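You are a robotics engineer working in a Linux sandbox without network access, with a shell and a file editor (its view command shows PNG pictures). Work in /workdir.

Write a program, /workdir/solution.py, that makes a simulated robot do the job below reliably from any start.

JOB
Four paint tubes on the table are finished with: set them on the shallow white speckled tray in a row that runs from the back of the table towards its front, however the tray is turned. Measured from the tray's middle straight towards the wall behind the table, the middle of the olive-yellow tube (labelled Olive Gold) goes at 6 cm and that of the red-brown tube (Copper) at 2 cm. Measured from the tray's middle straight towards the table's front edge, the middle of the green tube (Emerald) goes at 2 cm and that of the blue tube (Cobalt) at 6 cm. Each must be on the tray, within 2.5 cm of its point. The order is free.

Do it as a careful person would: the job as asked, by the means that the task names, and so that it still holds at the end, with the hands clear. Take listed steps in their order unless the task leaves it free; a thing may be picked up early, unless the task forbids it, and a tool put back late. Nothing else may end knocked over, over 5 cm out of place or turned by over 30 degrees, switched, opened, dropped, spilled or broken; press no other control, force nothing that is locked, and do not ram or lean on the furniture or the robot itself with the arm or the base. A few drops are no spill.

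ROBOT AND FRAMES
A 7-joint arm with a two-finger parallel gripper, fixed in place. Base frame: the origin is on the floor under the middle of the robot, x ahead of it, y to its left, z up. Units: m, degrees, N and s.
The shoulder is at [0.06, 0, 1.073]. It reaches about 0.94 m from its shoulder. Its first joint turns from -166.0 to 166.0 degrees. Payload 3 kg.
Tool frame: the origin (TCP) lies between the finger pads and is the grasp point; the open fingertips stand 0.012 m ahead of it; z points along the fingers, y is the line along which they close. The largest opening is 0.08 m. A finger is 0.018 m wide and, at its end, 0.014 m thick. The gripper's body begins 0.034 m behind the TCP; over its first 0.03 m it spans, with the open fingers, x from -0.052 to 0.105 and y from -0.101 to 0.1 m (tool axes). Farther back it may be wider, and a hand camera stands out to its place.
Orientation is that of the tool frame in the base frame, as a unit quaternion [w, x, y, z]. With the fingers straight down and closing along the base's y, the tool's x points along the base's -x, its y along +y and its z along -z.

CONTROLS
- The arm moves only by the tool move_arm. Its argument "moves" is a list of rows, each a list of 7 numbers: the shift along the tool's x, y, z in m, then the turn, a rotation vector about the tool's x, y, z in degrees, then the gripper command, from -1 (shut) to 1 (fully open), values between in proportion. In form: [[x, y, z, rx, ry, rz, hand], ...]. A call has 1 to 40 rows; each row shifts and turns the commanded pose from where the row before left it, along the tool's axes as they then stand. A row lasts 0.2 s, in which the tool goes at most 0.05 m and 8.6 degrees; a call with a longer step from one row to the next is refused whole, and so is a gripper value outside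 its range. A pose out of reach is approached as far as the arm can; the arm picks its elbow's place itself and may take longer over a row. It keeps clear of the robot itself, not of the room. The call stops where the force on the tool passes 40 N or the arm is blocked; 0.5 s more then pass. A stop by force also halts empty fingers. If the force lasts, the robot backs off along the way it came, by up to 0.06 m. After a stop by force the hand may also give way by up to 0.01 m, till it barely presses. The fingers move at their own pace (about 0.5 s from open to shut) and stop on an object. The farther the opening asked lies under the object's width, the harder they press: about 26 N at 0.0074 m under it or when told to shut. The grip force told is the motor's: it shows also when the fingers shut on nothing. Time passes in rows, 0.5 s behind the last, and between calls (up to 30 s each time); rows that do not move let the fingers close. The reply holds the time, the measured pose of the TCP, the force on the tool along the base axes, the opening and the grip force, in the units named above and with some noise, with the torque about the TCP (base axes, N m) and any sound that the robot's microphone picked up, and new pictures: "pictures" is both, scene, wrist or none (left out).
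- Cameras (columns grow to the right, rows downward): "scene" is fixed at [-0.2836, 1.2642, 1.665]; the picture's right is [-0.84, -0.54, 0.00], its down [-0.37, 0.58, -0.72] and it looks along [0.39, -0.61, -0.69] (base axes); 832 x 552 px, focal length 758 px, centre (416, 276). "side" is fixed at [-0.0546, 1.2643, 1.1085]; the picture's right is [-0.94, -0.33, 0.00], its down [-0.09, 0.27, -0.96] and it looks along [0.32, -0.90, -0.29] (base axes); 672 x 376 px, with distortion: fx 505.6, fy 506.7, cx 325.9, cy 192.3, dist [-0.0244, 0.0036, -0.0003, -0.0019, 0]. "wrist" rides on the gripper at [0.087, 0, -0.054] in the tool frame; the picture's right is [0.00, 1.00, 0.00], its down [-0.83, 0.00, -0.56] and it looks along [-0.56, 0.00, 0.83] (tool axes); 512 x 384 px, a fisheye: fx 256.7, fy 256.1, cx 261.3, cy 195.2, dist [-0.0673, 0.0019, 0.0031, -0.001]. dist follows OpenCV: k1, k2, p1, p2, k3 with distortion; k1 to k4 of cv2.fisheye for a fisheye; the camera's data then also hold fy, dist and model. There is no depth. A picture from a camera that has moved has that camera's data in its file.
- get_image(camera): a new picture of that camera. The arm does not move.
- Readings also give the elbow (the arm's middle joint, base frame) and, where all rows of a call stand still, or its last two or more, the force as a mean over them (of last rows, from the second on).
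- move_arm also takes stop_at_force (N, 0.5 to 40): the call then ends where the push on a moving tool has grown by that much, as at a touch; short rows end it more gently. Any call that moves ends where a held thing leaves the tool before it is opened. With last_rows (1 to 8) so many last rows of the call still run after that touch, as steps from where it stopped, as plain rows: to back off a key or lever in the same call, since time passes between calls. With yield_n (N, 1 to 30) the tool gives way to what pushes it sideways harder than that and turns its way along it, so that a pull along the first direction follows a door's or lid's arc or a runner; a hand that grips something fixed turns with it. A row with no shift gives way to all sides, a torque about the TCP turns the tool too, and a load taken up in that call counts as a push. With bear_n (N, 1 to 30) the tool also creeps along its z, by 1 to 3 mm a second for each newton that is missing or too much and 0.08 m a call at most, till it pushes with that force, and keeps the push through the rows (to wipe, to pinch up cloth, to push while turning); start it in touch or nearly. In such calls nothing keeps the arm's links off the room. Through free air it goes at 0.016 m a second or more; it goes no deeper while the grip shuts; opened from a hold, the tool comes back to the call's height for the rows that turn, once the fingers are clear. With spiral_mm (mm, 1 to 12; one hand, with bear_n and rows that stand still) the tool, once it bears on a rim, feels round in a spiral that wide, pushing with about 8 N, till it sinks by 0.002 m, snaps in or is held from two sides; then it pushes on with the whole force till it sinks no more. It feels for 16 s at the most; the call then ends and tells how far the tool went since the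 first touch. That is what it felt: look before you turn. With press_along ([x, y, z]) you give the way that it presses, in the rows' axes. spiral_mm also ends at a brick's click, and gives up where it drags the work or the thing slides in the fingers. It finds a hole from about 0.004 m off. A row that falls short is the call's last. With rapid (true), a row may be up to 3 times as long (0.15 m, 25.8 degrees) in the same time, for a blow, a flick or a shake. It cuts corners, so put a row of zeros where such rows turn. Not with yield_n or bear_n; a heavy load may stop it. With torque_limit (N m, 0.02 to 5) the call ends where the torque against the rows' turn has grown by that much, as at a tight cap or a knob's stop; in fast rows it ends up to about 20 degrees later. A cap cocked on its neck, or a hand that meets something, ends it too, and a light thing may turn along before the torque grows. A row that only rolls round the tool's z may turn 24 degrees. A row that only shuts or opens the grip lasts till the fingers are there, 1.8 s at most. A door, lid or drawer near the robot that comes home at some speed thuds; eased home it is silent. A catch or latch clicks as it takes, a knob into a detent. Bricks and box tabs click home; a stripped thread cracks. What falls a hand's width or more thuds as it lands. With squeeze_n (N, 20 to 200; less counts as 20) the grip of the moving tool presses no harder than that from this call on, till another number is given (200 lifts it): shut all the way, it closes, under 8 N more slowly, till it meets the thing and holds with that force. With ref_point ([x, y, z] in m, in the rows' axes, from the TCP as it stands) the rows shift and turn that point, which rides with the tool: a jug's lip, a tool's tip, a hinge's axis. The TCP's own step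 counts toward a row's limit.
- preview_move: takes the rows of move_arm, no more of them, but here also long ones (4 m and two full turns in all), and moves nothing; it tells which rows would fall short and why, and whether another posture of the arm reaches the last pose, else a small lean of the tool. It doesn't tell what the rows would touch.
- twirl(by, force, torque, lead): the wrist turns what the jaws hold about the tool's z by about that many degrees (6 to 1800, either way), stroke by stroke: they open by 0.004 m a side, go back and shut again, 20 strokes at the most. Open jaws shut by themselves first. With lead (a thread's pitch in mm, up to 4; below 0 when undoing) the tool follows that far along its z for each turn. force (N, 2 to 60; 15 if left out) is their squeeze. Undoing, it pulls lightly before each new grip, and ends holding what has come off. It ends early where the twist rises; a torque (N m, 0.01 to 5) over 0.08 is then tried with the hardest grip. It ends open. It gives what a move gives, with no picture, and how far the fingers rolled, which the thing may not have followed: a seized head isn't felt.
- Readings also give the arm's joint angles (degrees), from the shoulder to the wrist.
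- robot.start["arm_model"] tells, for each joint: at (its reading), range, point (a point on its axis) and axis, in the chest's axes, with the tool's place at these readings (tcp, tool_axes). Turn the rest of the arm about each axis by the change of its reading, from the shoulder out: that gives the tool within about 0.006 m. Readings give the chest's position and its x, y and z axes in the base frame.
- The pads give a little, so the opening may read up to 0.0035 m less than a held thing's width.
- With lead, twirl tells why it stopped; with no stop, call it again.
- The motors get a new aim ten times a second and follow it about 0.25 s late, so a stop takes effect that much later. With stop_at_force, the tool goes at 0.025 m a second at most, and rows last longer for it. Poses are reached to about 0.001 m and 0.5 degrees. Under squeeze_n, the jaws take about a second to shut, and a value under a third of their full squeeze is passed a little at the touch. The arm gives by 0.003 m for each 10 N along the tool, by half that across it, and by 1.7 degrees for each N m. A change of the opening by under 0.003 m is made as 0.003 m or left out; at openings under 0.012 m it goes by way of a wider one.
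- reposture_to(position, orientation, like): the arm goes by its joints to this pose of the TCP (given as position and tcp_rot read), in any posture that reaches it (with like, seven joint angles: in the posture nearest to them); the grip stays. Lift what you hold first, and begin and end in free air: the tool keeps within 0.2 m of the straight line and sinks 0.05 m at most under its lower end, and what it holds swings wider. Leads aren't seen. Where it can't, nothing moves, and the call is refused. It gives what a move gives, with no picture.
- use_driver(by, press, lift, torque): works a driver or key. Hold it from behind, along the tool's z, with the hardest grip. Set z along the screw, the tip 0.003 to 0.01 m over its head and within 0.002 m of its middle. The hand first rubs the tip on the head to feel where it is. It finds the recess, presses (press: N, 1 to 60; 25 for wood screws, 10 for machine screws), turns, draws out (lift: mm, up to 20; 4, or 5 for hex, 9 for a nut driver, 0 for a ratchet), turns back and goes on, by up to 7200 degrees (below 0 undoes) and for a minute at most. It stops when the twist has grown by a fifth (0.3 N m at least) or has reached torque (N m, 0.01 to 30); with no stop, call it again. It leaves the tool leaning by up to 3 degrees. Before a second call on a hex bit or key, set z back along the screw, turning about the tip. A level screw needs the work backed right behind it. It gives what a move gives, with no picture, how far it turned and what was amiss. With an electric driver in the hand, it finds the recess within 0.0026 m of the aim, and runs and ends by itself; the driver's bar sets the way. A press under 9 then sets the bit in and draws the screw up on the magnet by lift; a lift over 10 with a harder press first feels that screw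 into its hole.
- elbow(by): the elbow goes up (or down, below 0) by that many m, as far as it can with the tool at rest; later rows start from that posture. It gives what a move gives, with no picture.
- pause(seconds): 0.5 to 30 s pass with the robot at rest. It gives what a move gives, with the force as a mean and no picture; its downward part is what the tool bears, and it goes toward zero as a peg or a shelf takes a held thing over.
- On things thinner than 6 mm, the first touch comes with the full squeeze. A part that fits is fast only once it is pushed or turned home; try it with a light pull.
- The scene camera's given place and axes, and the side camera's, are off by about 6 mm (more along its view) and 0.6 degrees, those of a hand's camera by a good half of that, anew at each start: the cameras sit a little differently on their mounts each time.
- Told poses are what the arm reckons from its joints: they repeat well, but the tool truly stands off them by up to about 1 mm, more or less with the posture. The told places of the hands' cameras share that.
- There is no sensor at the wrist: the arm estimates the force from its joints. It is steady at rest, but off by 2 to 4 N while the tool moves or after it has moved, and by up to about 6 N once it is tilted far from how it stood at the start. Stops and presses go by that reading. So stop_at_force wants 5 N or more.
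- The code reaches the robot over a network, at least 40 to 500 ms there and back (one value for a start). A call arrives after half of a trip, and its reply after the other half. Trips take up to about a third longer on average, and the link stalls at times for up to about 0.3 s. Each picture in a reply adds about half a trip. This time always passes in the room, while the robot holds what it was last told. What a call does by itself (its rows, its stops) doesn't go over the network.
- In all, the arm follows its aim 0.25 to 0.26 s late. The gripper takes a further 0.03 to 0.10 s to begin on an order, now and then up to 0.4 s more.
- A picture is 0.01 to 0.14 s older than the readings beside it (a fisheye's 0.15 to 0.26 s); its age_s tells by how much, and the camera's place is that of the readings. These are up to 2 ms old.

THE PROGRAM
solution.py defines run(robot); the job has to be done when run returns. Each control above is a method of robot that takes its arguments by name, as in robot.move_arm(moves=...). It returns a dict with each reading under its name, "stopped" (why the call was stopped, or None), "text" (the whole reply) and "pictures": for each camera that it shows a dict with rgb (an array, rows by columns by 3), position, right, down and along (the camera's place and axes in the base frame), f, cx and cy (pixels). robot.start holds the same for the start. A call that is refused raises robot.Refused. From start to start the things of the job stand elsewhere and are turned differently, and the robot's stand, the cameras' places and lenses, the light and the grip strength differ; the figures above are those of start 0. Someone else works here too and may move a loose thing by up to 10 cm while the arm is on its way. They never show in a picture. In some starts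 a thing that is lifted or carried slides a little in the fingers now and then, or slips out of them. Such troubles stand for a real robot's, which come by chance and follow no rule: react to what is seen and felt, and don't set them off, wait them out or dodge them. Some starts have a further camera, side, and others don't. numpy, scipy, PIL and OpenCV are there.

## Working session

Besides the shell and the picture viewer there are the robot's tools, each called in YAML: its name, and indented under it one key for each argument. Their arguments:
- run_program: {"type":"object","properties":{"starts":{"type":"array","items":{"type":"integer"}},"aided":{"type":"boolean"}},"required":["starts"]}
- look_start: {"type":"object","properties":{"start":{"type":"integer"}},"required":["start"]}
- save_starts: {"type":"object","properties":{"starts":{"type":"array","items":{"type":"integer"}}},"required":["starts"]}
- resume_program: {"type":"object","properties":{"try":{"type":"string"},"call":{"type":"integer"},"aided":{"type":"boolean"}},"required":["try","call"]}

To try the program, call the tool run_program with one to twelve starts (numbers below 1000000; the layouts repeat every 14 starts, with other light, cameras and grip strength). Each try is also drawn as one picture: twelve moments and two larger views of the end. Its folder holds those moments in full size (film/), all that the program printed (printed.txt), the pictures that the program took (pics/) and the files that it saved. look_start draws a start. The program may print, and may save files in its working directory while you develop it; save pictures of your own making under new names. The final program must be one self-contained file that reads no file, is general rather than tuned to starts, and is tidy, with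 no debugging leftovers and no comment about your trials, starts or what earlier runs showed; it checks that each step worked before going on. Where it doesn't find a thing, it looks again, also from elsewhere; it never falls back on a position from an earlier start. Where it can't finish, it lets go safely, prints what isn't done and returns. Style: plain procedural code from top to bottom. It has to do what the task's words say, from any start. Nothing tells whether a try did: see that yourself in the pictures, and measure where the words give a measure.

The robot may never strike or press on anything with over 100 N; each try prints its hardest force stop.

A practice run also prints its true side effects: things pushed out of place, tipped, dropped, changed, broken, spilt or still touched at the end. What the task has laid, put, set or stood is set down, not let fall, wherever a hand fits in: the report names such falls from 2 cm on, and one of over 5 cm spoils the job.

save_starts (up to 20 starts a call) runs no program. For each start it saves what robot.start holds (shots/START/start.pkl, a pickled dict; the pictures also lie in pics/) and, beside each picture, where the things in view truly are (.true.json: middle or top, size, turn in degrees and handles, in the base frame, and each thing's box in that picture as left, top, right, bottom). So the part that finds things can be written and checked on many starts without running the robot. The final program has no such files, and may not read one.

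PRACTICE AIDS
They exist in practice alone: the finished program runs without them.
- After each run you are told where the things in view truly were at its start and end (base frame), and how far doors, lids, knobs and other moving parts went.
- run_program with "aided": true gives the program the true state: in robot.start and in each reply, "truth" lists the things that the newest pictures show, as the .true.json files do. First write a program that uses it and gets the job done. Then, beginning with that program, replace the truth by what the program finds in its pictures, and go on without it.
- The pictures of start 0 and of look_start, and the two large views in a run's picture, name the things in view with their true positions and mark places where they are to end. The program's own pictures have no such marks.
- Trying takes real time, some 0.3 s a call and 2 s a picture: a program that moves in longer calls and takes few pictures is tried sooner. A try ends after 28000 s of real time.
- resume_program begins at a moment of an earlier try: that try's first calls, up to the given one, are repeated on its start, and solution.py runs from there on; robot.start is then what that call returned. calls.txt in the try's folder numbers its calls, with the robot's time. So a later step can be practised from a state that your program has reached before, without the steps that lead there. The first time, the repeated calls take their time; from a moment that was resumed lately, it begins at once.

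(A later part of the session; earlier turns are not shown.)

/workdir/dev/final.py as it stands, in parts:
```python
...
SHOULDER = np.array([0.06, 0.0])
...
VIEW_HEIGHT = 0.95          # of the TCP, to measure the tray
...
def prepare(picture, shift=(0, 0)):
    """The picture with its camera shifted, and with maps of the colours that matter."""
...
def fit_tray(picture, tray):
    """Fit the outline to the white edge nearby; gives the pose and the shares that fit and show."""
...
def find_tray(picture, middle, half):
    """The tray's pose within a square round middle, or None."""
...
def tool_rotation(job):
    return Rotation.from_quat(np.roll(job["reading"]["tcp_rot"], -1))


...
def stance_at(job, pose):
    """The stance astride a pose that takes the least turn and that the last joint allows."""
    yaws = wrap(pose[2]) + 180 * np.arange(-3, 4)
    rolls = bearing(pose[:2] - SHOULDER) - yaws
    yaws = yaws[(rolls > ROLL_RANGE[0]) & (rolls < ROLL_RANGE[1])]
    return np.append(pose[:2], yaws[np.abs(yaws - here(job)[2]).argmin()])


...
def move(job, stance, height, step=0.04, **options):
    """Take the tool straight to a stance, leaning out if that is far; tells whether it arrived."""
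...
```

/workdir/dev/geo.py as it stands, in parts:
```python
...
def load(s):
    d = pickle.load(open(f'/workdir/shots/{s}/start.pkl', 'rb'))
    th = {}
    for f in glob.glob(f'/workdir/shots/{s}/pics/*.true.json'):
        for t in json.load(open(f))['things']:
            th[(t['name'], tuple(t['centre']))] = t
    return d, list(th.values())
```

View /workdir/runs/017_start108/film.png

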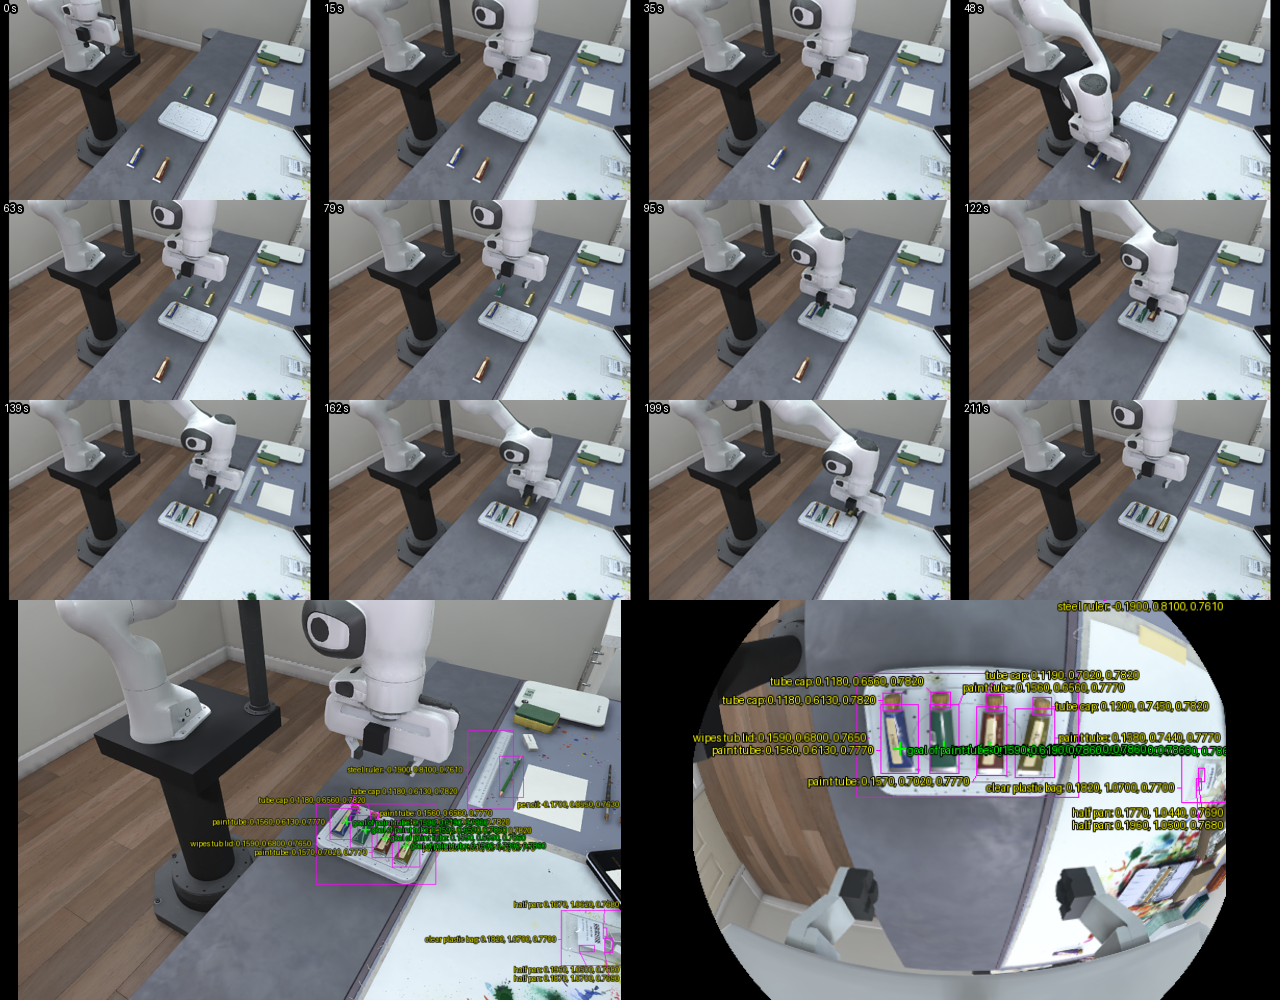

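run_program:
  starts: [119,120,4321,17777,52006,90913,123456,333335,500001,654321,777780,999999]

```text
start 119: the program ran to its end; ended at 154 s after 64 calls; force stops 0; side effects: none; picture: runs/018_start119/film.png
truly, at the start (base frame, m): paint tube middle [0.011, 0.71, 0.767], turned 90.0 degrees; wipes tub lid middle [0.214, 0.704, 0.766], turned 0.0 degrees; paint tube middle [0.392, 0.703, 0.767], turned 93.0 degrees; paint tube middle [0.011, 0.61, 0.767], turned 90.0 degrees; paint tube middle [0.392, 0.606, 0.767], turned 94.0 degrees; tube cap middle [0.354, 0.603, 0.772], turned 94.0 degrees; tube cap middle [-0.027, 0.61, 0.772], turned 90.0 degrees; tube cap middle [0.354, 0.701, 0.772], turned 93.0 degrees; tube cap middle [-0.027, 0.71, 0.772], turned 90.0 degrees
truly, at the end (base frame, m): paint tube middle [0.214, 0.773, 0.778], turned 91.0 degrees; wipes tub lid middle [0.214, 0.707, 0.766], turned 0.0 degrees; paint tube middle [0.212, 0.729, 0.778], turned 91.0 degrees; paint tube middle [0.213, 0.686, 0.778], turned 89.0 degrees; paint tube middle [0.212, 0.643, 0.777], turned 90.0 degrees; tube cap middle [0.173, 0.729, 0.783], turned 91.0 degrees; tube cap middle [0.174, 0.686, 0.783], turned 89.0 degrees; tube cap middle [0.175, 0.773, 0.783], turned 91.0 degrees; tube cap middle [0.173, 0.643, 0.782], turned 90.0 degrees; half pan middle [0.177, 1.044, 0.769], turned 10.0 degrees; half pan middle [0.196, 1.05, 0.768], turned -2.0 degrees; clear plastic bag middle [0.182, 1.07, 0.77]; half pan middle [0.187, 1.07, 0.769], turned 0.0 degrees; mixing flap middle [0.431, 1.009, 0.773], turned to 184.0 degrees (shut 0.0, open 184.0); half pan middle [0.166, 1.087, 0.769], turned 30.0 degrees; half pan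 middle [0.189, 1.093, 0.769], turned -13.0 degrees
truly, parts that move: mixing flap turns from 0 (shut) to 184 (open) degrees: 184 at the start, 184 to 184 on the way, 184 at the end; paper tin lid turns from 0 (shut) to 150 (open) degrees: -0 at the start, -0 to -0 on the way, -0 at the end
Done: all four tubes lie in their places on the tray.

start 120: the program ran to its end; ended at 162 s after 86 calls; force stops 0; side effects: none; picture: runs/018_start120/film.png
truly, at the start (base frame, m): paint tube middle [0.404, 0.459, 0.767], turned 45.0 degrees; wipes tub lid middle [0.501, 0.196, 0.765], turned -45.0 degrees; paint tube middle [0.668, 0.185, 0.767], turned 48.0 degrees; paint tube middle [0.333, 0.388, 0.767], turned 45.0 degrees; paint tube middle [0.6, 0.116, 0.767], turned 50.0 degrees; tube cap middle [0.571, 0.141, 0.772], turned 50.0 degrees; tube cap middle [0.64, 0.21, 0.772], turned 48.0 degrees
truly, at the end (base frame, m): paint tube middle [0.548, 0.243, 0.777], turned 46.0 degrees; wipes tub lid middle [0.501, 0.196, 0.765], turned -45.0 degrees; paint tube middle [0.518, 0.213, 0.781], turned 135.0 degrees; paint tube middle [0.487, 0.181, 0.777], turned 44.0 degrees; paint tube middle [0.456, 0.152, 0.777], turned -135.0 degrees; tube cap middle [0.461, 0.209, 0.782], turned 44.0 degrees; tube cap middle [0.491, 0.24, 0.779], turned 135.0 degrees; tube cap middle [0.521, 0.27, 0.782], turned 46.0 degrees; tube cap middle [0.429, 0.18, 0.782], turned -135.0 degrees
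truly, parts that move: mixing flap turns from 0 (shut) to 184 (open) degrees: 184 at the start, 184 to 184 on the way, 184 at the end; paper tin lid turns from 0 (shut) to 150 (open) degrees: -0 at the start, -0 to -0 on the way, -0 at the end
The blue tube slipped out of the fingers.
The red-brown tube slipped out of the fingers.
Done: all four tubes lie in their places on the tray.

start 4321: the program ran to its end; ended at 166 s after 83 calls; force stops 0; side effects: none; picture: runs/018_start4321/film.png
truly, at the start (base frame, m): paint tube middle [0.061, 0.71, 0.767], turned 90.0 degrees; wipes tub lid middle [0.197, 0.675, 0.765], turned 0.0 degrees; paint tube middle [0.442, 0.703, 0.767], turned 93.0 degrees; paint tube middle [0.061, 0.61, 0.767], turned 90.0 degrees; paint tube middle [0.442, 0.606, 0.767], turned 94.0 degrees; tube cap middle [0.404, 0.603, 0.772], turned 94.0 degrees; tube cap middle [0.404, 0.701, 0.772], turned 93.0 degrees; tube cap middle [0.023, 0.61, 0.772], turned 90.0 degrees; tube cap middle [0.023, 0.71, 0.772], turned 90.0 degrees
truly, at the end (base frame, m): paint tube middle [0.199, 0.741, 0.777], turned 90.0 degrees; wipes tub lid middle [0.197, 0.676, 0.765], turned 0.0 degrees; paint tube middle [0.197, 0.698, 0.777], turned 90.0 degrees; paint tube middle [0.197, 0.655, 0.777], turned 90.0 degrees; paint tube middle [0.197, 0.613, 0.777], turned 90.0 degrees; tube cap middle [0.159, 0.655, 0.782], turned 90.0 degrees; tube cap middle [0.158, 0.698, 0.782], turned 90.0 degrees; tube cap middle [0.159, 0.613, 0.782], turned 90.0 degrees; tube cap middle [0.16, 0.741, 0.782], turned 90.0 degrees; steel ruler middle [-0.14, 0.81, 0.761], turned 2.0 degrees; half pan middle [0.227, 1.044, 0.769],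 turned 10.0 degrees; pencil middle [-0.12, 0.855, 0.763], turned -3.0 degrees; half pan middle [0.246, 1.05, 0.768], turned -2.0 degrees; clear plastic bag middle [0.232, 1.07, 0.77]; watercolour paper sheet middle [-0.1, 0.945, 0.76], its own corners [[-0.188, 0.879, 0.76], [-0.008, 0.886, 0.76], [-0.012, 1.011, 0.76], [-0.192, 1.004, 0.76]], 100% lying open
truly, parts that move: mixing flap turns from 0 (shut) to 184 (open) degrees: 184 at the start, 184 to 184 on the way, 184 at the end; paper tin lid turns from 0 (shut) to 150 (open) degrees: -0 at the start, -0 to -0 on the way, -0 at the end
The olive-yellow tube slipped out of the fingers.
Done: all four tubes lie in their places on the tray.

start 17777: the program ran to its end; ended at 137 s after 68 calls; force stops 0; side effects: none; picture: runs/018_start17777/film.png
truly, at the start (base frame, m): paint tube middle [0.404, 0.459, 0.767], turned 45.0 degrees; wipes tub lid middle [0.547, 0.257, 0.765], turned -45.0 degrees; paint tube middle [0.668, 0.184, 0.767], turned 48.0 degrees; paint tube middle [0.333, 0.388, 0.767], turned 45.0 degrees; paint tube middle [0.6, 0.116, 0.767], turned 49.0 degrees; tube cap middle [0.306, 0.415, 0.772], turned 45.0 degrees; tube cap middle [0.377, 0.486, 0.772], turned 45.0 degrees; tube cap middle [0.571, 0.141, 0.772], turned 49.0 degrees; tube cap middle [0.64, 0.21, 0.772], turned 48.0 degrees; steel ruler middle [0.332, 0.672, 0.761], turned -43.0 degrees; pencil middle [0.379, 0.689, 0.763], turned -48.0 degrees
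truly, at the end (base frame, m): paint tube middle [0.59, 0.301, 0.777], turned 45.0 degrees; wipes tub lid middle [0.547, 0.257, 0.765], turned -45.0 degrees; paint tube middle [0.561, 0.272, 0.777], turned 44.0 degrees; paint tube middle [0.531, 0.241, 0.777], turned 45.0 degrees; paint tube middle [0.5, 0.211, 0.777], turned 45.0 degrees; tube cap middle [0.503, 0.268, 0.782], turned 45.0 degrees; tube cap middle [0.534, 0.299, 0.782], turned 44.0 degrees; tube cap middle [0.563, 0.328, 0.782], turned 45.0 degrees; tube cap middle [0.473, 0.239, 0.782], turned 45.0 degrees; mixing flap middle [0.913, 0.374, 0.773], turned to 184.0 degrees (shut 0.0, open 184.0); half pan middle [0.758, 0.578, 0.769], turned -35.0 degrees; half pan middle [0.775, 0.568, 0.768], turned -47.0 degrees; clear plastic bag middle [0.78, 0.593, 0.77]; half pan middle [0.783, 0.59, 0.769], turned -45.0 degrees
truly, parts that move: mixing flap turns from 0 (shut) to 184 (open) degrees: 184 at the start, 184 to 184 on the way, 184 at the end; paper tin lid turns from 0 (shut) to 150 (open) degrees: -0 at the start, -0 to -0 on the way, -0 at the end
Done: all four tubes lie in their places on the tray.

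start 52006: the program ran to its end; ended at 184 s after 97 calls; force stops 0; side effects: none; picture: runs/018_start52006/film.png
truly, at the start (base frame, m): paint tube middle [0.011, 0.71, 0.767], turned 90.0 degrees; wipes tub lid middle [0.159, 0.679, 0.765], turned 0.0 degrees; paint tube middle [0.392, 0.703, 0.767], turned 93.0 degrees; paint tube middle [0.011, 0.61, 0.767], turned 90.0 degrees; paint tube middle [0.392, 0.606, 0.767], turned 94.0 degrees; tube cap middle [0.354, 0.603, 0.772], turned 94.0 degrees; tube cap middle [0.354, 0.701, 0.772], turned 93.0 degrees
truly, at the end (base frame, m): paint tube middle [0.16, 0.741, 0.777], turned -91.0 degrees; wipes tub lid middle [0.159, 0.679, 0.765], turned 0.0 degrees; paint tube middle [0.159, 0.701, 0.777], turned -90.0 degrees; paint tube middle [0.159, 0.656, 0.777], turned -89.0 degrees; paint tube middle [0.16, 0.616, 0.777], turned 90.0 degrees; tube cap middle [0.121, 0.655, 0.782], turned -89.0 degrees; tube cap middle [0.121, 0.701, 0.782], turned -90.0 degrees; tube cap middle [0.121, 0.616, 0.782], turned 90.0 degrees; tube cap middle [0.122, 0.742, 0.782], turned -91.0 degrees; half pan middle [0.177, 1.044, 0.769], turned 10.0 degrees; half pan middle [0.196, 1.05, 0.768], turned -2.0 degrees; steel ruler middle [-0.19, 0.81, 0.761], turned 2.0 degrees; pencil middle [-0.17, 0.855, 0.763], turned -3.0 degrees; clear plastic bag middle [0.182, 1.07, 0.77]; half pan middle [0.187, 1.07, 0.769], turned 0.0 degrees; half pan middle [0.166, 1.087, 0.769], turned 30.0 degrees
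truly, parts that move: mixing flap turns from 0 (shut) to 184 (open) degrees: 184 at the start, 184 to 184 on the way, 184 at the end; paper tin lid turns from 0 (shut) to 150 (open) degrees: -0 at the start, -0 to -0 on the way, -0 at the end
The green tube slipped out of the fingers.
The red-brown tube slipped out of the fingers.
The olive-yellow tube slipped out of the fingers.
Done: all four tubes lie in their places on the tray.

start 90913: the program ran to its end; ended at 126 s after 64 calls; force stops 0; side effects: none; picture: runs/018_start90913/film.png
truly, at the start (base frame, m): paint tube middle [0.404, 0.459, 0.767], turned 45.0 degrees; wipes tub lid middle [0.546, 0.257, 0.765], turned -45.0 degrees; paint tube middle [0.668, 0.185, 0.767], turned 48.0 degrees; paint tube middle [0.333, 0.388, 0.767], turned 45.0 degrees; paint tube middle [0.6, 0.116, 0.767], turned 50.0 degrees; tube cap middle [0.571, 0.141, 0.772], turned 50.0 degrees; tube cap middle [0.64, 0.21, 0.772], turned 48.0 degrees; tube cap middle [0.306, 0.415, 0.772], turned 45.0 degrees
truly, at the end (base frame, m): paint tube middle [0.592, 0.301, 0.777], turned 45.0 degrees; wipes tub lid middle [0.547, 0.257, 0.765], turned -45.0 degrees; paint tube middle [0.561, 0.271, 0.777], turned 44.0 degrees; paint tube middle [0.531, 0.24, 0.777], turned 45.0 degrees; paint tube middle [0.501, 0.211, 0.777], turned 45.0 degrees; tube cap middle [0.535, 0.298, 0.782], turned 44.0 degrees; tube cap middle [0.504, 0.267, 0.782], turned 45.0 degrees; tube cap middle [0.565, 0.328, 0.782], turned 45.0 degrees; tube cap middle [0.474, 0.238, 0.782], turned 45.0 degrees; mixing flap middle [0.912, 0.374, 0.773], turned to 184.0 degrees (shut 0.0, open 184.0); half pan middle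 [0.757, 0.578, 0.769], turned -35.0 degrees; half pan middle [0.775, 0.569, 0.768], turned -47.0 degrees; clear plastic bag middle [0.779, 0.593, 0.77]
truly, parts that move: mixing flap turns from 0 (shut) to 184 (open) degrees: 184 at the start, 184 to 184 on the way, 184 at the end; paper tin lid turns from 0 (shut) to 150 (open) degrees: -0 at the start, -0 to -0 on the way, -0 at the end
Done: all four tubes lie in their places on the tray.

start 123456: the program ran to its end; ended at 132 s after 72 calls; force stops 0; side effects: none; picture: runs/018_start123456/film.png
truly, at the start (base frame, m): paint tube middle [0.011, 0.66, 0.767], turned 90.0 degrees; wipes tub lid middle [0.138, 0.647, 0.766], turned 0.0 degrees; paint tube middle [0.392, 0.653, 0.767], turned 93.0 degrees; paint tube middle [0.011, 0.56, 0.767], turned 90.0 degrees; paint tube middle [0.392, 0.556, 0.767], turned 94.0 degrees; tube cap middle [-0.027, 0.56, 0.772], turned 90.0 degrees; tube cap middle [-0.027, 0.66, 0.772], turned 90.0 degrees; steel ruler middle [-0.19, 0.76, 0.761], turned 2.0 degrees; pencil middle [-0.17, 0.805, 0.763], turned -3.0 degrees
truly, at the end (base frame, m): paint tube middle [0.139, 0.713, 0.778], turned 90.0 degrees; wipes tub lid middle [0.138, 0.647, 0.766], turned 0.0 degrees; paint tube middle [0.138, 0.669, 0.778], turned 90.0 degrees; paint tube middle [0.138, 0.626, 0.778], turned 90.0 degrees; paint tube middle [0.137, 0.584, 0.777], turned 90.0 degrees; tube cap middle [0.099, 0.67, 0.783], turned 90.0 degrees; tube cap middle [0.1, 0.626, 0.783], turned 90.0 degrees; tube cap middle [0.101, 0.713, 0.783], turned 90.0 degrees; tube cap middle [0.098, 0.584, 0.782], turned 90.0 degrees; half pan middle [0.177, 0.994, 0.769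], turned 10.0 degrees; steel ruler middle [-0.19, 0.76, 0.761], turned 2.0 degrees; half pan middle [0.196, 1.0, 0.768], turned -2.0 degrees; pencil middle [-0.17, 0.805, 0.763], turned -3.0 degrees; clear plastic bag middle [0.182, 1.02, 0.77]; half pan middle [0.187, 1.02, 0.769], turned 0.0 degrees; watercolour paper sheet middle [-0.15, 0.895, 0.76], its own corners [[-0.238, 0.829, 0.76], [-0.058, 0.836, 0.76], [-0.062, 0.961, 0.76], [-0.242, 0.954, 0.76]], 100% lying open
truly, parts that move: mixing flap turns from 0 (shut) to 184 (open) degrees: 184 at the start, 184 to 184 on the way, 184 at the end; paper tin lid turns from 0 (shut) to 150 (open) degrees: -0 at the start, -0 to -0 on the way, -0 at the end
Done: all four tubes lie in their places on the tray.

start 333335: the program ran to its end; ended at 142 s after 64 calls; force stops 0; side effects: none; picture: runs/018_start333335/film.png
truly, at the start (base frame, m): paint tube middle [0.061, 0.71, 0.767], turned 90.0 degrees; wipes tub lid middle [0.197, 0.675, 0.765], turned 0.0 degrees; paint tube middle [0.442, 0.703, 0.767], turned 93.0 degrees; paint tube middle [0.061, 0.61, 0.767], turned 90.0 degrees; paint tube middle [0.442, 0.606, 0.767], turned 94.0 degrees; tube cap middle [0.023, 0.61, 0.772], turned 90.0 degrees; tube cap middle [0.023, 0.71, 0.772], turned 90.0 degrees; steel ruler middle [-0.14, 0.81, 0.761], turned 2.0 degrees
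truly, at the end (base frame, m): paint tube middle [0.195, 0.74, 0.777], turned 89.0 degrees; wipes tub lid middle [0.197, 0.675, 0.765], turned 0.0 degrees; paint tube middle [0.195, 0.695, 0.777], turned 89.0 degrees; paint tube middle [0.194, 0.651, 0.777], turned 88.0 degrees; paint tube middle [0.193, 0.609, 0.777], turned 86.0 degrees; tube cap middle [0.157, 0.696, 0.782], turned 89.0 degrees; tube cap middle [0.156, 0.652, 0.782], turned 88.0 degrees; tube cap middle [0.155, 0.612, 0.782], turned 86.0 degrees; tube cap middle [0.157, 0.74, 0.782], turned 89.0 degrees; steel ruler middle [-0.14, 0.81, 0.761], turned 2.0 degrees; half pan middle [0.227, 1.044, 0.769], turned 10.0 degrees; pencil middle [-0.12, 0.855, 0.763], turned -3.0 degrees; half pan middle [0.246, 1.05, 0.768], turned -2.0 degrees; half pan middle [0.217, 1.062, 0.768], turned 10.0 degrees; clear plastic bag middle [0.232, 1.07, 0.77]; half pan middle [0.237, 1.07, 0.769], turned 0.0 degrees
truly, parts that move: mixing flap turns from 0 (shut) to 184 (open) degrees: 184 at the start, 184 to 184 on the way, 184 at the end; paper tin lid turns from 0 (shut) to 150 (open) degrees: -0 at the start, -0 to -0 on the way, -0 at the end
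Done: all four tubes lie in their places on the tray.

start 500001: the program ran to its end; ended at 135 s after 70 calls; force stops 0; side effects: none; picture: runs/018_start500001/film.png
truly, at the start (base frame, m): paint tube middle [0.011, 0.71, 0.767], turned 90.0 degrees; wipes tub lid middle [0.143, 0.712, 0.766], turned 0.0 degrees; paint tube middle [0.392, 0.703, 0.767], turned 93.0 degrees; paint tube middle [0.011, 0.61, 0.767], turned 90.0 degrees; paint tube middle [0.392, 0.606, 0.767], turned 94.0 degrees; tube cap middle [0.354, 0.603, 0.772], turned 94.0 degrees; tube cap middle [-0.027, 0.61, 0.772], turned 90.0 degrees; tube cap middle [0.354, 0.701, 0.772], turned 93.0 degrees; tube cap middle [-0.027, 0.71, 0.772], turned 90.0 degrees
truly, at the end (base frame, m): paint tube middle [0.143, 0.778, 0.778], turned 90.0 degrees; wipes tub lid middle [0.143, 0.712, 0.766], turned 0.0 degrees; paint tube middle [0.144, 0.735, 0.778], turned 90.0 degrees; paint tube middle [0.142, 0.692, 0.778], turned 90.0 degrees; paint tube middle [0.142, 0.649, 0.777], turned 91.0 degrees; tube cap middle [0.106, 0.735, 0.783], turned 90.0 degrees; tube cap middle [0.103, 0.692, 0.783], turned 90.0 degrees; tube cap middle [0.104, 0.778, 0.783], turned 90.0 degrees; tube cap middle [0.104, 0.649, 0.782], turned 91.0 degrees; half pan middle [0.177, 1.044, 0.769], turned 10.0 degrees; half pan middle [0.196, 1.05, 0.768], turned -2.0 degrees; steel ruler middle [-0.19, 0.81, 0.761], turned 2.0 degrees; pencil middle [-0.17, 0.855, 0.763], turned -3.0 degrees; clear plastic bag middle [0.182, 1.07, 0.77]; half pan middle [0.187, 1.07, 0.769], turned 0.0 degrees; half pan middle [0.166, 1.087, 0.769], turned 30.0 degrees
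truly, parts that move: mixing flap turns from 0 (shut) to 184 (open) degrees: 184 at the start, 184 to 184 on the way, 184 at the end; paper tin lid turns from 0 (shut) to 150 (open) degrees: -0 at the start, -0 to -0 on the way, -0 at the end
Done: all four tubes lie in their places on the tray.

start 654321: the program ran to its end; ended at 194 s after 105 calls; force stops 0; side effects: none; picture: runs/018_start654321/film.png
truly, at the start (base frame, m): paint tube middle [0.011, 0.66, 0.767], turned 90.0 degrees; wipes tub lid middle [0.238, 0.58, 0.765], turned 0.0 degrees; paint tube middle [0.392, 0.653, 0.767], turned 93.0 degrees; paint tube middle [0.011, 0.56, 0.767], turned 90.0 degrees; paint tube middle [0.392, 0.556, 0.767], turned 94.0 degrees; tube cap middle [-0.027, 0.56, 0.772], turned 90.0 degrees; tube cap middle [-0.027, 0.66, 0.772], turned 90.0 degrees
truly, at the end (base frame, m): paint tube middle [0.237, 0.646, 0.777], turned 91.0 degrees; wipes tub lid middle [0.238, 0.579, 0.765], turned 0.0 degrees; paint tube middle [0.236, 0.604, 0.777], turned 90.0 degrees; paint tube middle [0.235, 0.561, 0.777], turned 90.0 degrees; paint tube middle [0.234, 0.518, 0.777], turned 90.0 degrees; tube cap middle [0.196, 0.56, 0.782], turned 90.0 degrees; tube cap middle [0.198, 0.604, 0.782], turned 90.0 degrees; tube cap middle [0.196, 0.518, 0.782], turned 90.0 degrees; tube cap middle [0.198, 0.646, 0.782], turned 91.0 degrees
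truly, parts that move: mixing flap turns from 0 (shut) to 184 (open) degrees: 184 at the start, 184 to 184 on the way, 184 at the end; paper tin lid turns from 0 (shut) to 150 (open) degrees: -0 at the start, -0 to -0 on the way, -0 at the end
The blue tube slipped out of the fingers.
The green tube slipped out of the fingers.
The red-brown tube slipped out of the fingers.
Done: all four tubes lie in their places on the tray.

start 777780: the program ran to its end; ended at 85 s after 70 calls; force stops 0; side effects: none; picture: runs/018_start777780/film.png
truly, at the start (base frame, m): paint tube middle [0.011, 0.71, 0.767], turned 90.0 degrees; wipes tub lid middle [0.159, 0.679, 0.765], turned 0.0 degrees; paint tube middle [0.392, 0.703, 0.767], turned 93.0 degrees; paint tube middle [0.011, 0.61, 0.767], turned 90.0 degrees; paint tube middle [0.392, 0.606, 0.767], turned 94.0 degrees; tube cap middle [-0.027, 0.61, 0.772], turned 90.0 degrees
truly, at the end (base frame, m): paint tube middle [0.011, 0.71, 0.767], turned 90.0 degrees; wipes tub lid middle [0.159, 0.679, 0.765], turned 0.0 degrees; paint tube middle [0.392, 0.703, 0.767], turned 93.0 degrees; paint tube middle [0.011, 0.61, 0.767], turned 90.0 degrees; paint tube middle [0.392, 0.606, 0.767], turned 94.0 degrees; tube cap middle [-0.027, 0.61, 0.772], turned 90.0 degrees; tube cap middle [-0.027, 0.71, 0.772], turned 90.0 degrees; steel ruler middle [-0.19, 0.81, 0.761], turned 2.0 degrees; pencil middle [-0.17, 0.855, 0.763], turned -3.0 degrees
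The tray is not to be seen.
Not done. These tubes are not in their places: blue, green, red-brown, olive-yellow

start 999999: the program ran to its end; ended at 164 s after 88 calls; force stops 0; side effects: none; picture: runs/018_start999999/film.png
truly, at the start (base frame, m): paint tube middle [0.011, 0.71, 0.767], turned 90.0 degrees; wipes tub lid middle [0.214, 0.704, 0.766], turned 0.0 degrees; paint tube middle [0.392, 0.703, 0.767], turned 93.0 degrees; paint tube middle [0.011, 0.61, 0.767], turned 90.0 degrees; paint tube middle [0.392, 0.606, 0.767], turned 94.0 degrees; tube cap middle [-0.027, 0.61, 0.772], turned 90.0 degrees; tube cap middle [-0.027, 0.71, 0.772], turned 90.0 degrees; steel ruler middle [-0.19, 0.81, 0.761], turned 2.0 degrees; pencil middle [-0.17, 0.855, 0.763], turned -3.0 degrees
truly, at the end (base frame, m): paint tube middle [0.214, 0.769, 0.778], turned 90.0 degrees; wipes tub lid middle [0.214, 0.704, 0.766], turned 0.0 degrees; paint tube middle [0.214, 0.728, 0.778], turned 91.0 degrees; paint tube middle [0.215, 0.685, 0.778], turned 90.0 degrees; paint tube middle [0.215, 0.64, 0.777], turned -90.0 degrees; tube cap middle [0.176, 0.728, 0.783], turned 91.0 degrees; tube cap middle [0.177, 0.684, 0.783], turned 90.0 degrees; tube cap middle [0.175, 0.769, 0.783], turned 90.0 degrees; tube cap middle [0.176, 0.64, 0.782], turned -90.0 degrees; half pan middle [0.177, 1.044, 0.769], turned 10.0 degrees; half pan middle [0.196, 1.05, 0.768], turned -2.0 degrees; half pan middle [0.167, 1.062, 0.768], turned 10.0 degrees; clear plastic bag middle [0.182, 1.07, 0.77]; half pan middle [0.187, 1.07, 0.769], turned 0.0 degrees; mixing flap middle [0.431, 1.009, 0.773], turned to 184.0 degrees (shut 0.0, open 184.0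); half pan middle [0.166, 1.087, 0.769], turned 30.0 degrees
truly, parts that move: mixing flap turns from 0 (shut) to 184 (open) degrees: 184 at the start, 184 to 184 on the way, 184 at the end
The blue tube slipped out of the fingers.
The olive-yellow tube slipped out of the fingers.
Done: all four tubes lie in their places on the tray.
```

View /workdir/runs/018_start777780/film.png

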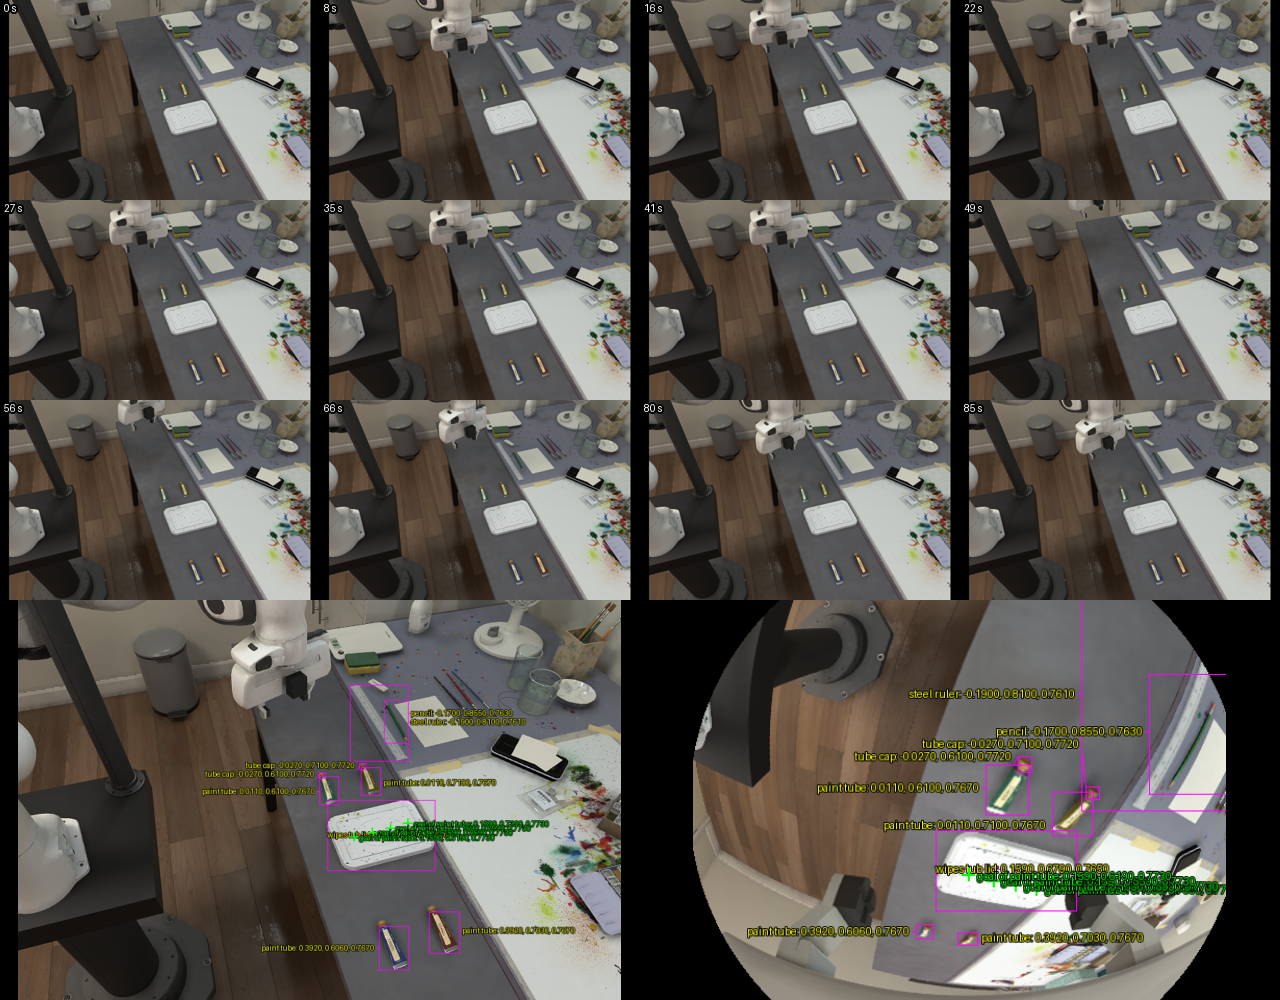

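View /workdir/runs/018_start120/film.png

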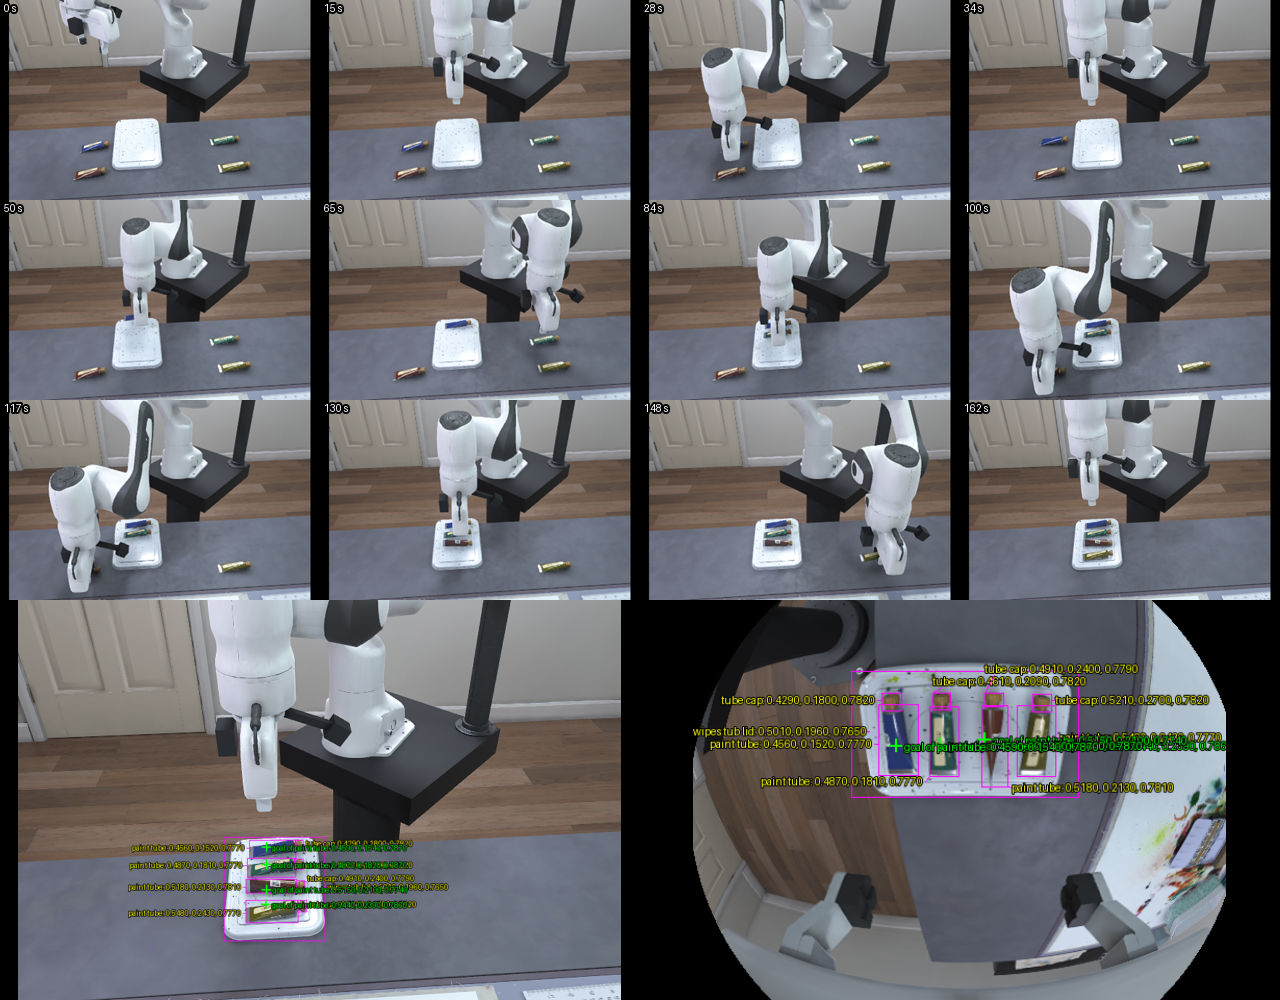

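```bash
cd /workdir && ls runs/018_start777780/pics | grep png | tr '\n' ' '; cat runs/018_start777780/pics/004_wrist.json 2>/dev/null | head -50; cat dev/data.py
```

```text
000_scene.png 000_side.png 000_wrist.png 002_scene.png 002_wrist.png 004_scene.png 004_wrist.png 006_scene.png 006_wrist.png 008_scene.png 008_wrist.png 010_scene.png 010_wrist.png 012_scene.png 012_wrist.png 014_scene.png 014_wrist.png 016_scene.png 016_wrist.png 018_scene.png 018_wrist.png 020_scene.png 020_wrist.png 022_scene.png 022_wrist.png 024_scene.png 024_wrist.png 026_scene.png 026_wrist.png 028_scene.png 028_wrist.png 030_scene.png 030_wrist.png 032_scene.png 032_wrist.png 034_scene.png 034_wrist.png 036_scene.png 036_wrist.png 038_scene.png 038_wrist.png 040_scene.png 040_wrist.png 042_scene.png 042_wrist.png 044_scene.png 044_wrist.png 046_scene.png 046_wrist.png 048_scene.png 048_wrist.png 050_scene.png 050_wrist.png 052_scene.png 052_wrist.png 054_scene.png 054_wrist.png 056_scene.png 056_wrist.png 058_scene.png 058_wrist.png 060_scene.png 060_wrist.png 062_scene.png 062_wrist.png 064_scene.png 064_wrist.png 067_scene.png 067_wrist.png 069_scene.png 069_wrist.png 071_scene.png 071_wrist.png {"position": [-0.0993, 0.5217, 1.0553], "right": [0.0064, 1.0, 0.0024], "down": [0.8263, -0.0067, 0.5633], "along": [0.5633, -0.0015, -0.8263], "f": 256.7, "cx": 261.3, "cy": 195.2, "fy": 256.1, "dist": [-0.0673, 0.0019, 0.0031, -0.001], "model": "fisheye", "age_s": 0.19}import numpy as np, pickle, glob, sys
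sys.path.insert(0,'/workdir/dev')
from geo import load
def unit(a): return np.array([np.cos(np.radians(a)), np.sin(np.radians(a))])
def start_set(rng):
    for s in rng:
        d, th = load(s)
        tr = [t for t in th if 'wipes' in t['name']][0]
        ex, ey = unit(tr['yaw']), unit(tr['yaw']+90)
        tubes = sorted([t for t in th if t['name']=='paint tube'], key=lambda t: (np.dot(t['centre'][:2],ex)>np.dot(tr['centre'][:2],ex), -np.dot(t['centre'][:2],ey)))
        yield s, d, tr, dict(zip(('olive','green','copper','blue'), tubes))
def logs(pat='/workdir/runs/00[267]_*/log.pkl'):
    for f in sorted(glob.glob(pat)):
        for i,(tag,r) in enumerate(pickle.load(open(f,'rb'))):
            yield f.split('/')[-2], i, tag, r
```

```bash
cd /workdir && cat > dev/replay.py <<'EOF'
import sys, json, glob, numpy as np, cv2
sys.path.insert(0,'/workdir/dev')
from final import *
import final
def pic(path):
    d=json.load(open(path[:-4]+'.json'))
    for k in ('position','right','down','along'): d[k]=np.array(d[k])
    d['rgb']=cv2.imread(path)[...,::-1].copy()
    return d
if __name__=="__main__":
    for f in sorted(glob.glob('runs/018_start777780/pics/*_wrist.png'))[:36:1]:
        w=prepare(pic(f)); s=prepare(pic(f.replace('wrist','scene')))
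        a=find_tray(w,w['position'][:2]+[0.087,0],0.35); b=find_tray(s,SHOULDER,1.0)
        print(f[-13:-10], w['position'].round(2), None if a is None else a.round(3), None if b is None else b.round(3), np.round(fit_tray(s,np.array([0.159,0.679,90]))[1],2))
EOF
python dev/replay.py
```

```text
000 [-0.29  0.36  1.11] None [ 0.159  0.674 89.411] 0.98
002 [-0.1   0.52  1.06] [ 0.155  0.681 90.203] [ 0.159  0.674 89.507] 0.99
004 [-0.1   0.52  1.06] [ 0.155  0.681 90.13 ] [ 0.159  0.674 89.438] 0.99
006 [-0.1   0.52  1.06] [ 0.155  0.681 90.092] [ 0.159  0.674 89.563] 1.0
008 [-0.1   0.52  1.08] [ 0.157  0.681 89.837] [ 0.159  0.674 89.587] 1.0
010 [-0.1   0.52  1.08] [ 0.157  0.681 89.736] [ 0.159  0.674 89.494] 0.99
012 [-0.1   0.52  1.08] [ 0.157  0.681 89.826] [ 0.159  0.674 89.522] 0.98
014 [-0.1   0.52  1.08] [ 0.157  0.681 89.916] [ 0.159  0.674 89.495] 1.0
016 [-0.1   0.52  1.08] [ 0.157  0.681 89.74 ] [ 0.159  0.674 89.43 ] 0.98
018 [-0.1   0.52  1.08] [ 0.157  0.681 89.701] [ 0.159  0.674 89.555] 0.98
020 [-0.1   0.52  1.08] [ 0.157  0.681 89.872] [ 0.159  0.674 89.435] 0.99
022 [-0.1   0.52  1.08] [ 0.157  0.681 89.882] [ 0.159  0.674 89.541] 1.0
024 [-0.1   0.52  1.08] [ 0.157  0.681 89.899] [ 0.159  0.674 89.467] 0.99
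026 [-0.1   0.52  1.08] [ 0.157  0.681 89.874] [ 0.159  0.674 89.527] 0.99
028 [-0.1   0.52  1.08] [ 0.157  0.681 89.811] [ 0.159  0.674 89.401] 1.0
030 [-0.1   0.52  1.08] [ 0.157  0.681 89.868] [ 0.159  0.674 89.572] 1.0
032 [-0.1   0.52  1.08] [ 0.157  0.681 89.825] [ 0.159  0.674 89.512] 0.99
034 [-0.1   0.52  1.08] [ 0.157  0.681 89.811] [ 0.159  0.674 89.47 ] 0.99
036 [-0.1   0.52  1.08] [ 0.157  0.681 89.73 ] [ 0.159  0.674 89.558] 1.0
038 [-0.1   0.52  1.08] [ 0.157  0.681 89.768] [ 0.159  0.674 89.505] 1.0
040 [-0.1   0.52  1.08] [ 0.157  0.681 89.771] [ 0.159  0.674 89.48 ] 0.99
042 [-0.1   0.52  1.08] [ 0.157  0.681 89.872] [ 0.159  0.674 89.53 ] 0.99
044 [-0.1   0.52  1.08] [ 0.157  0.681 89.831] [ 0.159  0.674 89.377] 0.98
046 [-0.1   0.52  1.08] [ 0.157  0.681 89.854] [ 0.159  0.674 89.523] 1.0
048 [-0.31  0.5   1.1 ] None [ 0.159  0.674 89.528] 1.0
050 [-0.24  0.54  1.08] None [ 0.159  0.674 89.434] 0.99
052 [-0.24  0.54  1.08] None [ 0.159  0.674 89.542] 1.0
054 [-0.24  0.54  1.08] None [ 0.159  0.674 89.444] 1.0
056 [-0.46  0.35  1.1 ] None [ 0.159  0.674 89.542] 1.0
058 [-0.17  0.53  1.05] None [ 0.159  0.674 89.507] 0.99
060 [-0.17  0.53  1.05] None [ 0.159  0.674 89.474] 0.98
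062 [-0.17  0.53  1.05] None [ 0.159  0.674 89.503] 0.99
064 [-0.55  0.15  1.1 ] None [ 0.159  0.674 89.52 ] 0.98
067 [-0.13  0.51  1.03] None [ 0.159  0.674 89.475] 0.98
069 [-0.13  0.51  1.03] None [ 0.159  0.674 89.556] 0.99
071 [-0.13  0.51  1.03] None [ 0.159  0.674 89.515] 0.99
```

View /workdir/runs/018_start777780/pics/000_scene.png

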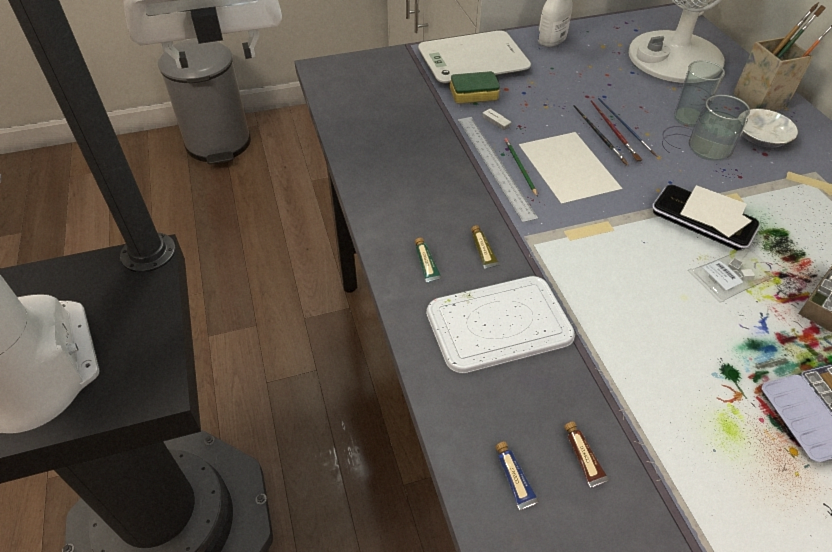

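```bash
cd /workdir && cp solution.py dev/good_v2.py && cat > dev/probe.py <<'EOF'

def run(robot):
    job = {"robot": robot, "reading": robot.start, "opening": 0.08, "camera shift": np.zeros(2)}
    print(robot.start["text"][:600])
    tray = np.array([0.159, 0.679, 180.0])
    for i in range(2):
        ok = move(job, stance_at(job, tray), VIEW_HEIGHT)
        print(ok, job["reading"]["stopped"], "\n", job["reading"]["text"][:900])
    rot = tool_rotation(job)
    way = np.append(tray[:2], 0.95) - job["reading"]["position"]
    print(robot.preview_move(moves=[[*map(float, rot.inv().apply(way)), 0, 0, 0, 1]])["text"][:900])
    robot.get_image(camera="side")
EOF
cat dev/final.py dev/probe.py > solution.py
python - <<'EOF'
import pickle, numpy as np
for s in range(80):
    d=pickle.load(open(f'/workdir/shots/{s}/start.pkl','rb'))
    if d['position'][0]<0.05 or abs(d['joint angles'][2])>3: print(s, s%14, d['position'], d['joint angles'], d['elbow'])
EOF
```

```text
3 3 [-0.1671, 0.4554, 0.9791] [117.8, 0.3, -1.2, 132.8, 0.0, 46.9, 116.5] [0.022, 0.0751, 1.3889]
5 5 [0.0179, 0.3889, 1.0277] [66.3, -27.7, 29.3, 150.1, 16.1, 55.6, 83.4] [-0.011, -0.06, 1.3861]
7 7 [0.1239, 0.4284, 1.0437] [76.9, -17.9, 4.4, 142.2, 1.6, 55.7, 80.2] [0.0489, -0.017, 1.399]
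12 12 [-0.1887, 0.4473, 0.9959] [114.9, -0.8, 4.1, 131.3, 0.3, 49.4, 118.7] [0.0219, 0.068, 1.39]
13 13 [0.1021, 0.3924, 1.0056] [74.5, -22.0, 9.4, 151.9, 4.7, 49.9, 80.3] [0.036, -0.0381, 1.396]
15 1 [0.0149, 0.4203, 0.9751] [53.8, -17.8, 43.0, 148.5, 16.9, 46.0, 83.6] [-0.0091, 0.0009, 1.3918]
18 4 [-0.0354, 0.4181, 0.9763] [58.2, -17.2, 45.2, 147.4, 16.9, 46.2, 90.2] [-0.01, -0.001, 1.3921]
20 6 [0.4722, -0.1115, 0.9767] [6.7, -13.7, -22.2, 148.1, -7.3, 44.8, -9.7] [0.0629, -0.0309, 1.398]
21 7 [-0.0394, 0.4519, 0.9839] [63.7, -9.6, 38.6, 141.2, 8.2, 46.6, 96.2] [0.0191, 0.032, 1.3951]
26 12 [0.042, 0.4318, 1.0416] [64.6, -20.0, 26.7, 142.3, 10.7, 56.2, 83.9] [0.0099, -0.019, 1.3949]
27 13 [0.0143, 0.4424, 1.0319] [50.8, -20.6, 43.5, 140.7, 17.1, 55.7, 82.7] [-0.0189, -0.007, 1.3901]
29 1 [0.1064, 0.508, 1.0732] [74.0, -6.5, 10.4, 125.7, 1.4, 60.7, 83.8] [0.058, 0.0468, 1.3962]
30 2 [-0.0077, 0.485, 1.0576] [35.6, -18.0, 59.1, 130.4, 17.7, 60.3, 84.4] [-0.028, 0.0239, 1.3869]
32 4 [-0.0365, 0.409, 1.0302] [63.2, -24.5, 38.9, 145.0, 18.3, 55.9, 88.9] [-0.0188, -0.0421, 1.387]
38 10 [-0.1275, 0.4682, 0.9984] [85.0, -2.4, 26.8, 132.6, 1.4, 49.5, 110.7] [0.0278, 0.063, 1.392]
40 12 [0.0129, 0.544, 0.9822] [102.2, 5.9, -7.4, 125.2, 1.0, 49.0, 94.3] [0.0461, 0.114, 1.3791]
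41 13 [0.0225, 0.4134, 0.9823] [61.0, -18.6, 34.8, 149.6, 14.5, 46.7, 84.3] [0.0011, -0.0092, 1.3941]
44 2 [-0.1527, 0.4877, 1.0008] [117.7, 2.0, -4.1, 127.1, 0.2, 50.7, 113.3] [0.0219, 0.0863, 1.3861]
45 3 [0.0484, 0.4173, 1.0521] [65.2, -23.5, 25.1, 143.8, 11.6, 58.3, 82.4] [0.004, -0.038, 1.3929]
48 6 [0.44, -0.1293, 1.0284] [-7.6, -22.9, -11.0, 148.8, -5.2, 53.9, -14.7] [0.0101, -0.0089, 1.3962]
49 7 [0.0024, 0.3763, 1.0231] [68.1, -29.9, 30.3, 152.2, 17.8, 55.5, 84.7] [-0.014, -0.073, 1.3821]
50 8 [0.489, -0.0321, 0.9712] [1.7, -11.6, -6.1, 148.0, -1.8, 43.5, -2.9] [0.077, -0.0079, 1.3991]
51 9 [-0.0489, 0.3919, 1.0013] [73.9, -22.1, 31.8, 149.8, 15.0, 50.3, 94.1] [0.003, -0.0401, 1.392]
52 10 [-0.1929, 0.3627, 0.9782] [46.9, -41.8, 75.5, 141.9, 47.6, 61.1, 89.9] [-0.1321, -0.0879, 1.3221]
55 13 [0.0748, 0.5026, 1.0129] [75.3, -3.7, 12.9, 132.0, 1.1, 51.6, 87.4] [0.057, 0.062, 1.3939]
56 0 [-0.1881, 0.4687, 1.0624] [76.0, -3.2, 41.4, 122.7, 2.4, 59.7, 116.1] [0.0178, 0.0561, 1.3919]
66 10 [-0.0903, 0.4131, 1.0564] [90.7, -18.6, 18.4, 139.9, 6.8, 58.0, 104.6] [0.0341, -0.027, 1.3969]
68 12 [0.0857, 0.4425, 1.0173] [66.8, -14.8, 19.5, 142.5, 6.3, 51.6, 81.9] [0.0321, 0.0059, 1.3978]
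69 13 [0.0054, 0.5069, 1.0021] [84.6, -1.6, 11.5, 131.3, 0.4, 50.3, 95.8] [0.05, 0.073, 1.391]
71 1 [-0.0318, 0.3902, 0.975] [61.1, -23.0, 43.5, 152.2, 21.5, 46.9, 87.1] [-0.0229, -0.0319, 1.3871]
73 3 [-0.1667, 0.5085, 0.9827] [126.6, 7.6, -12.8, 122.9, 2.2, 49.7, 112.5] [0.0021, 0.1081, 1.376]
75 5 [-0.1487, 0.3586, 1.0784] [55.6, -44.4, 55.5, 139.4, 37.0, 73.5, 89.5] [-0.1018, -0.1169, 1.331]
79 9 [-0.1897, 0.5093, 0.9918] [127.3, 8.5, -11.4, 120.2, 2.1, 51.4, 114.6] [-0.004, 0.1111, 1.3741]
```

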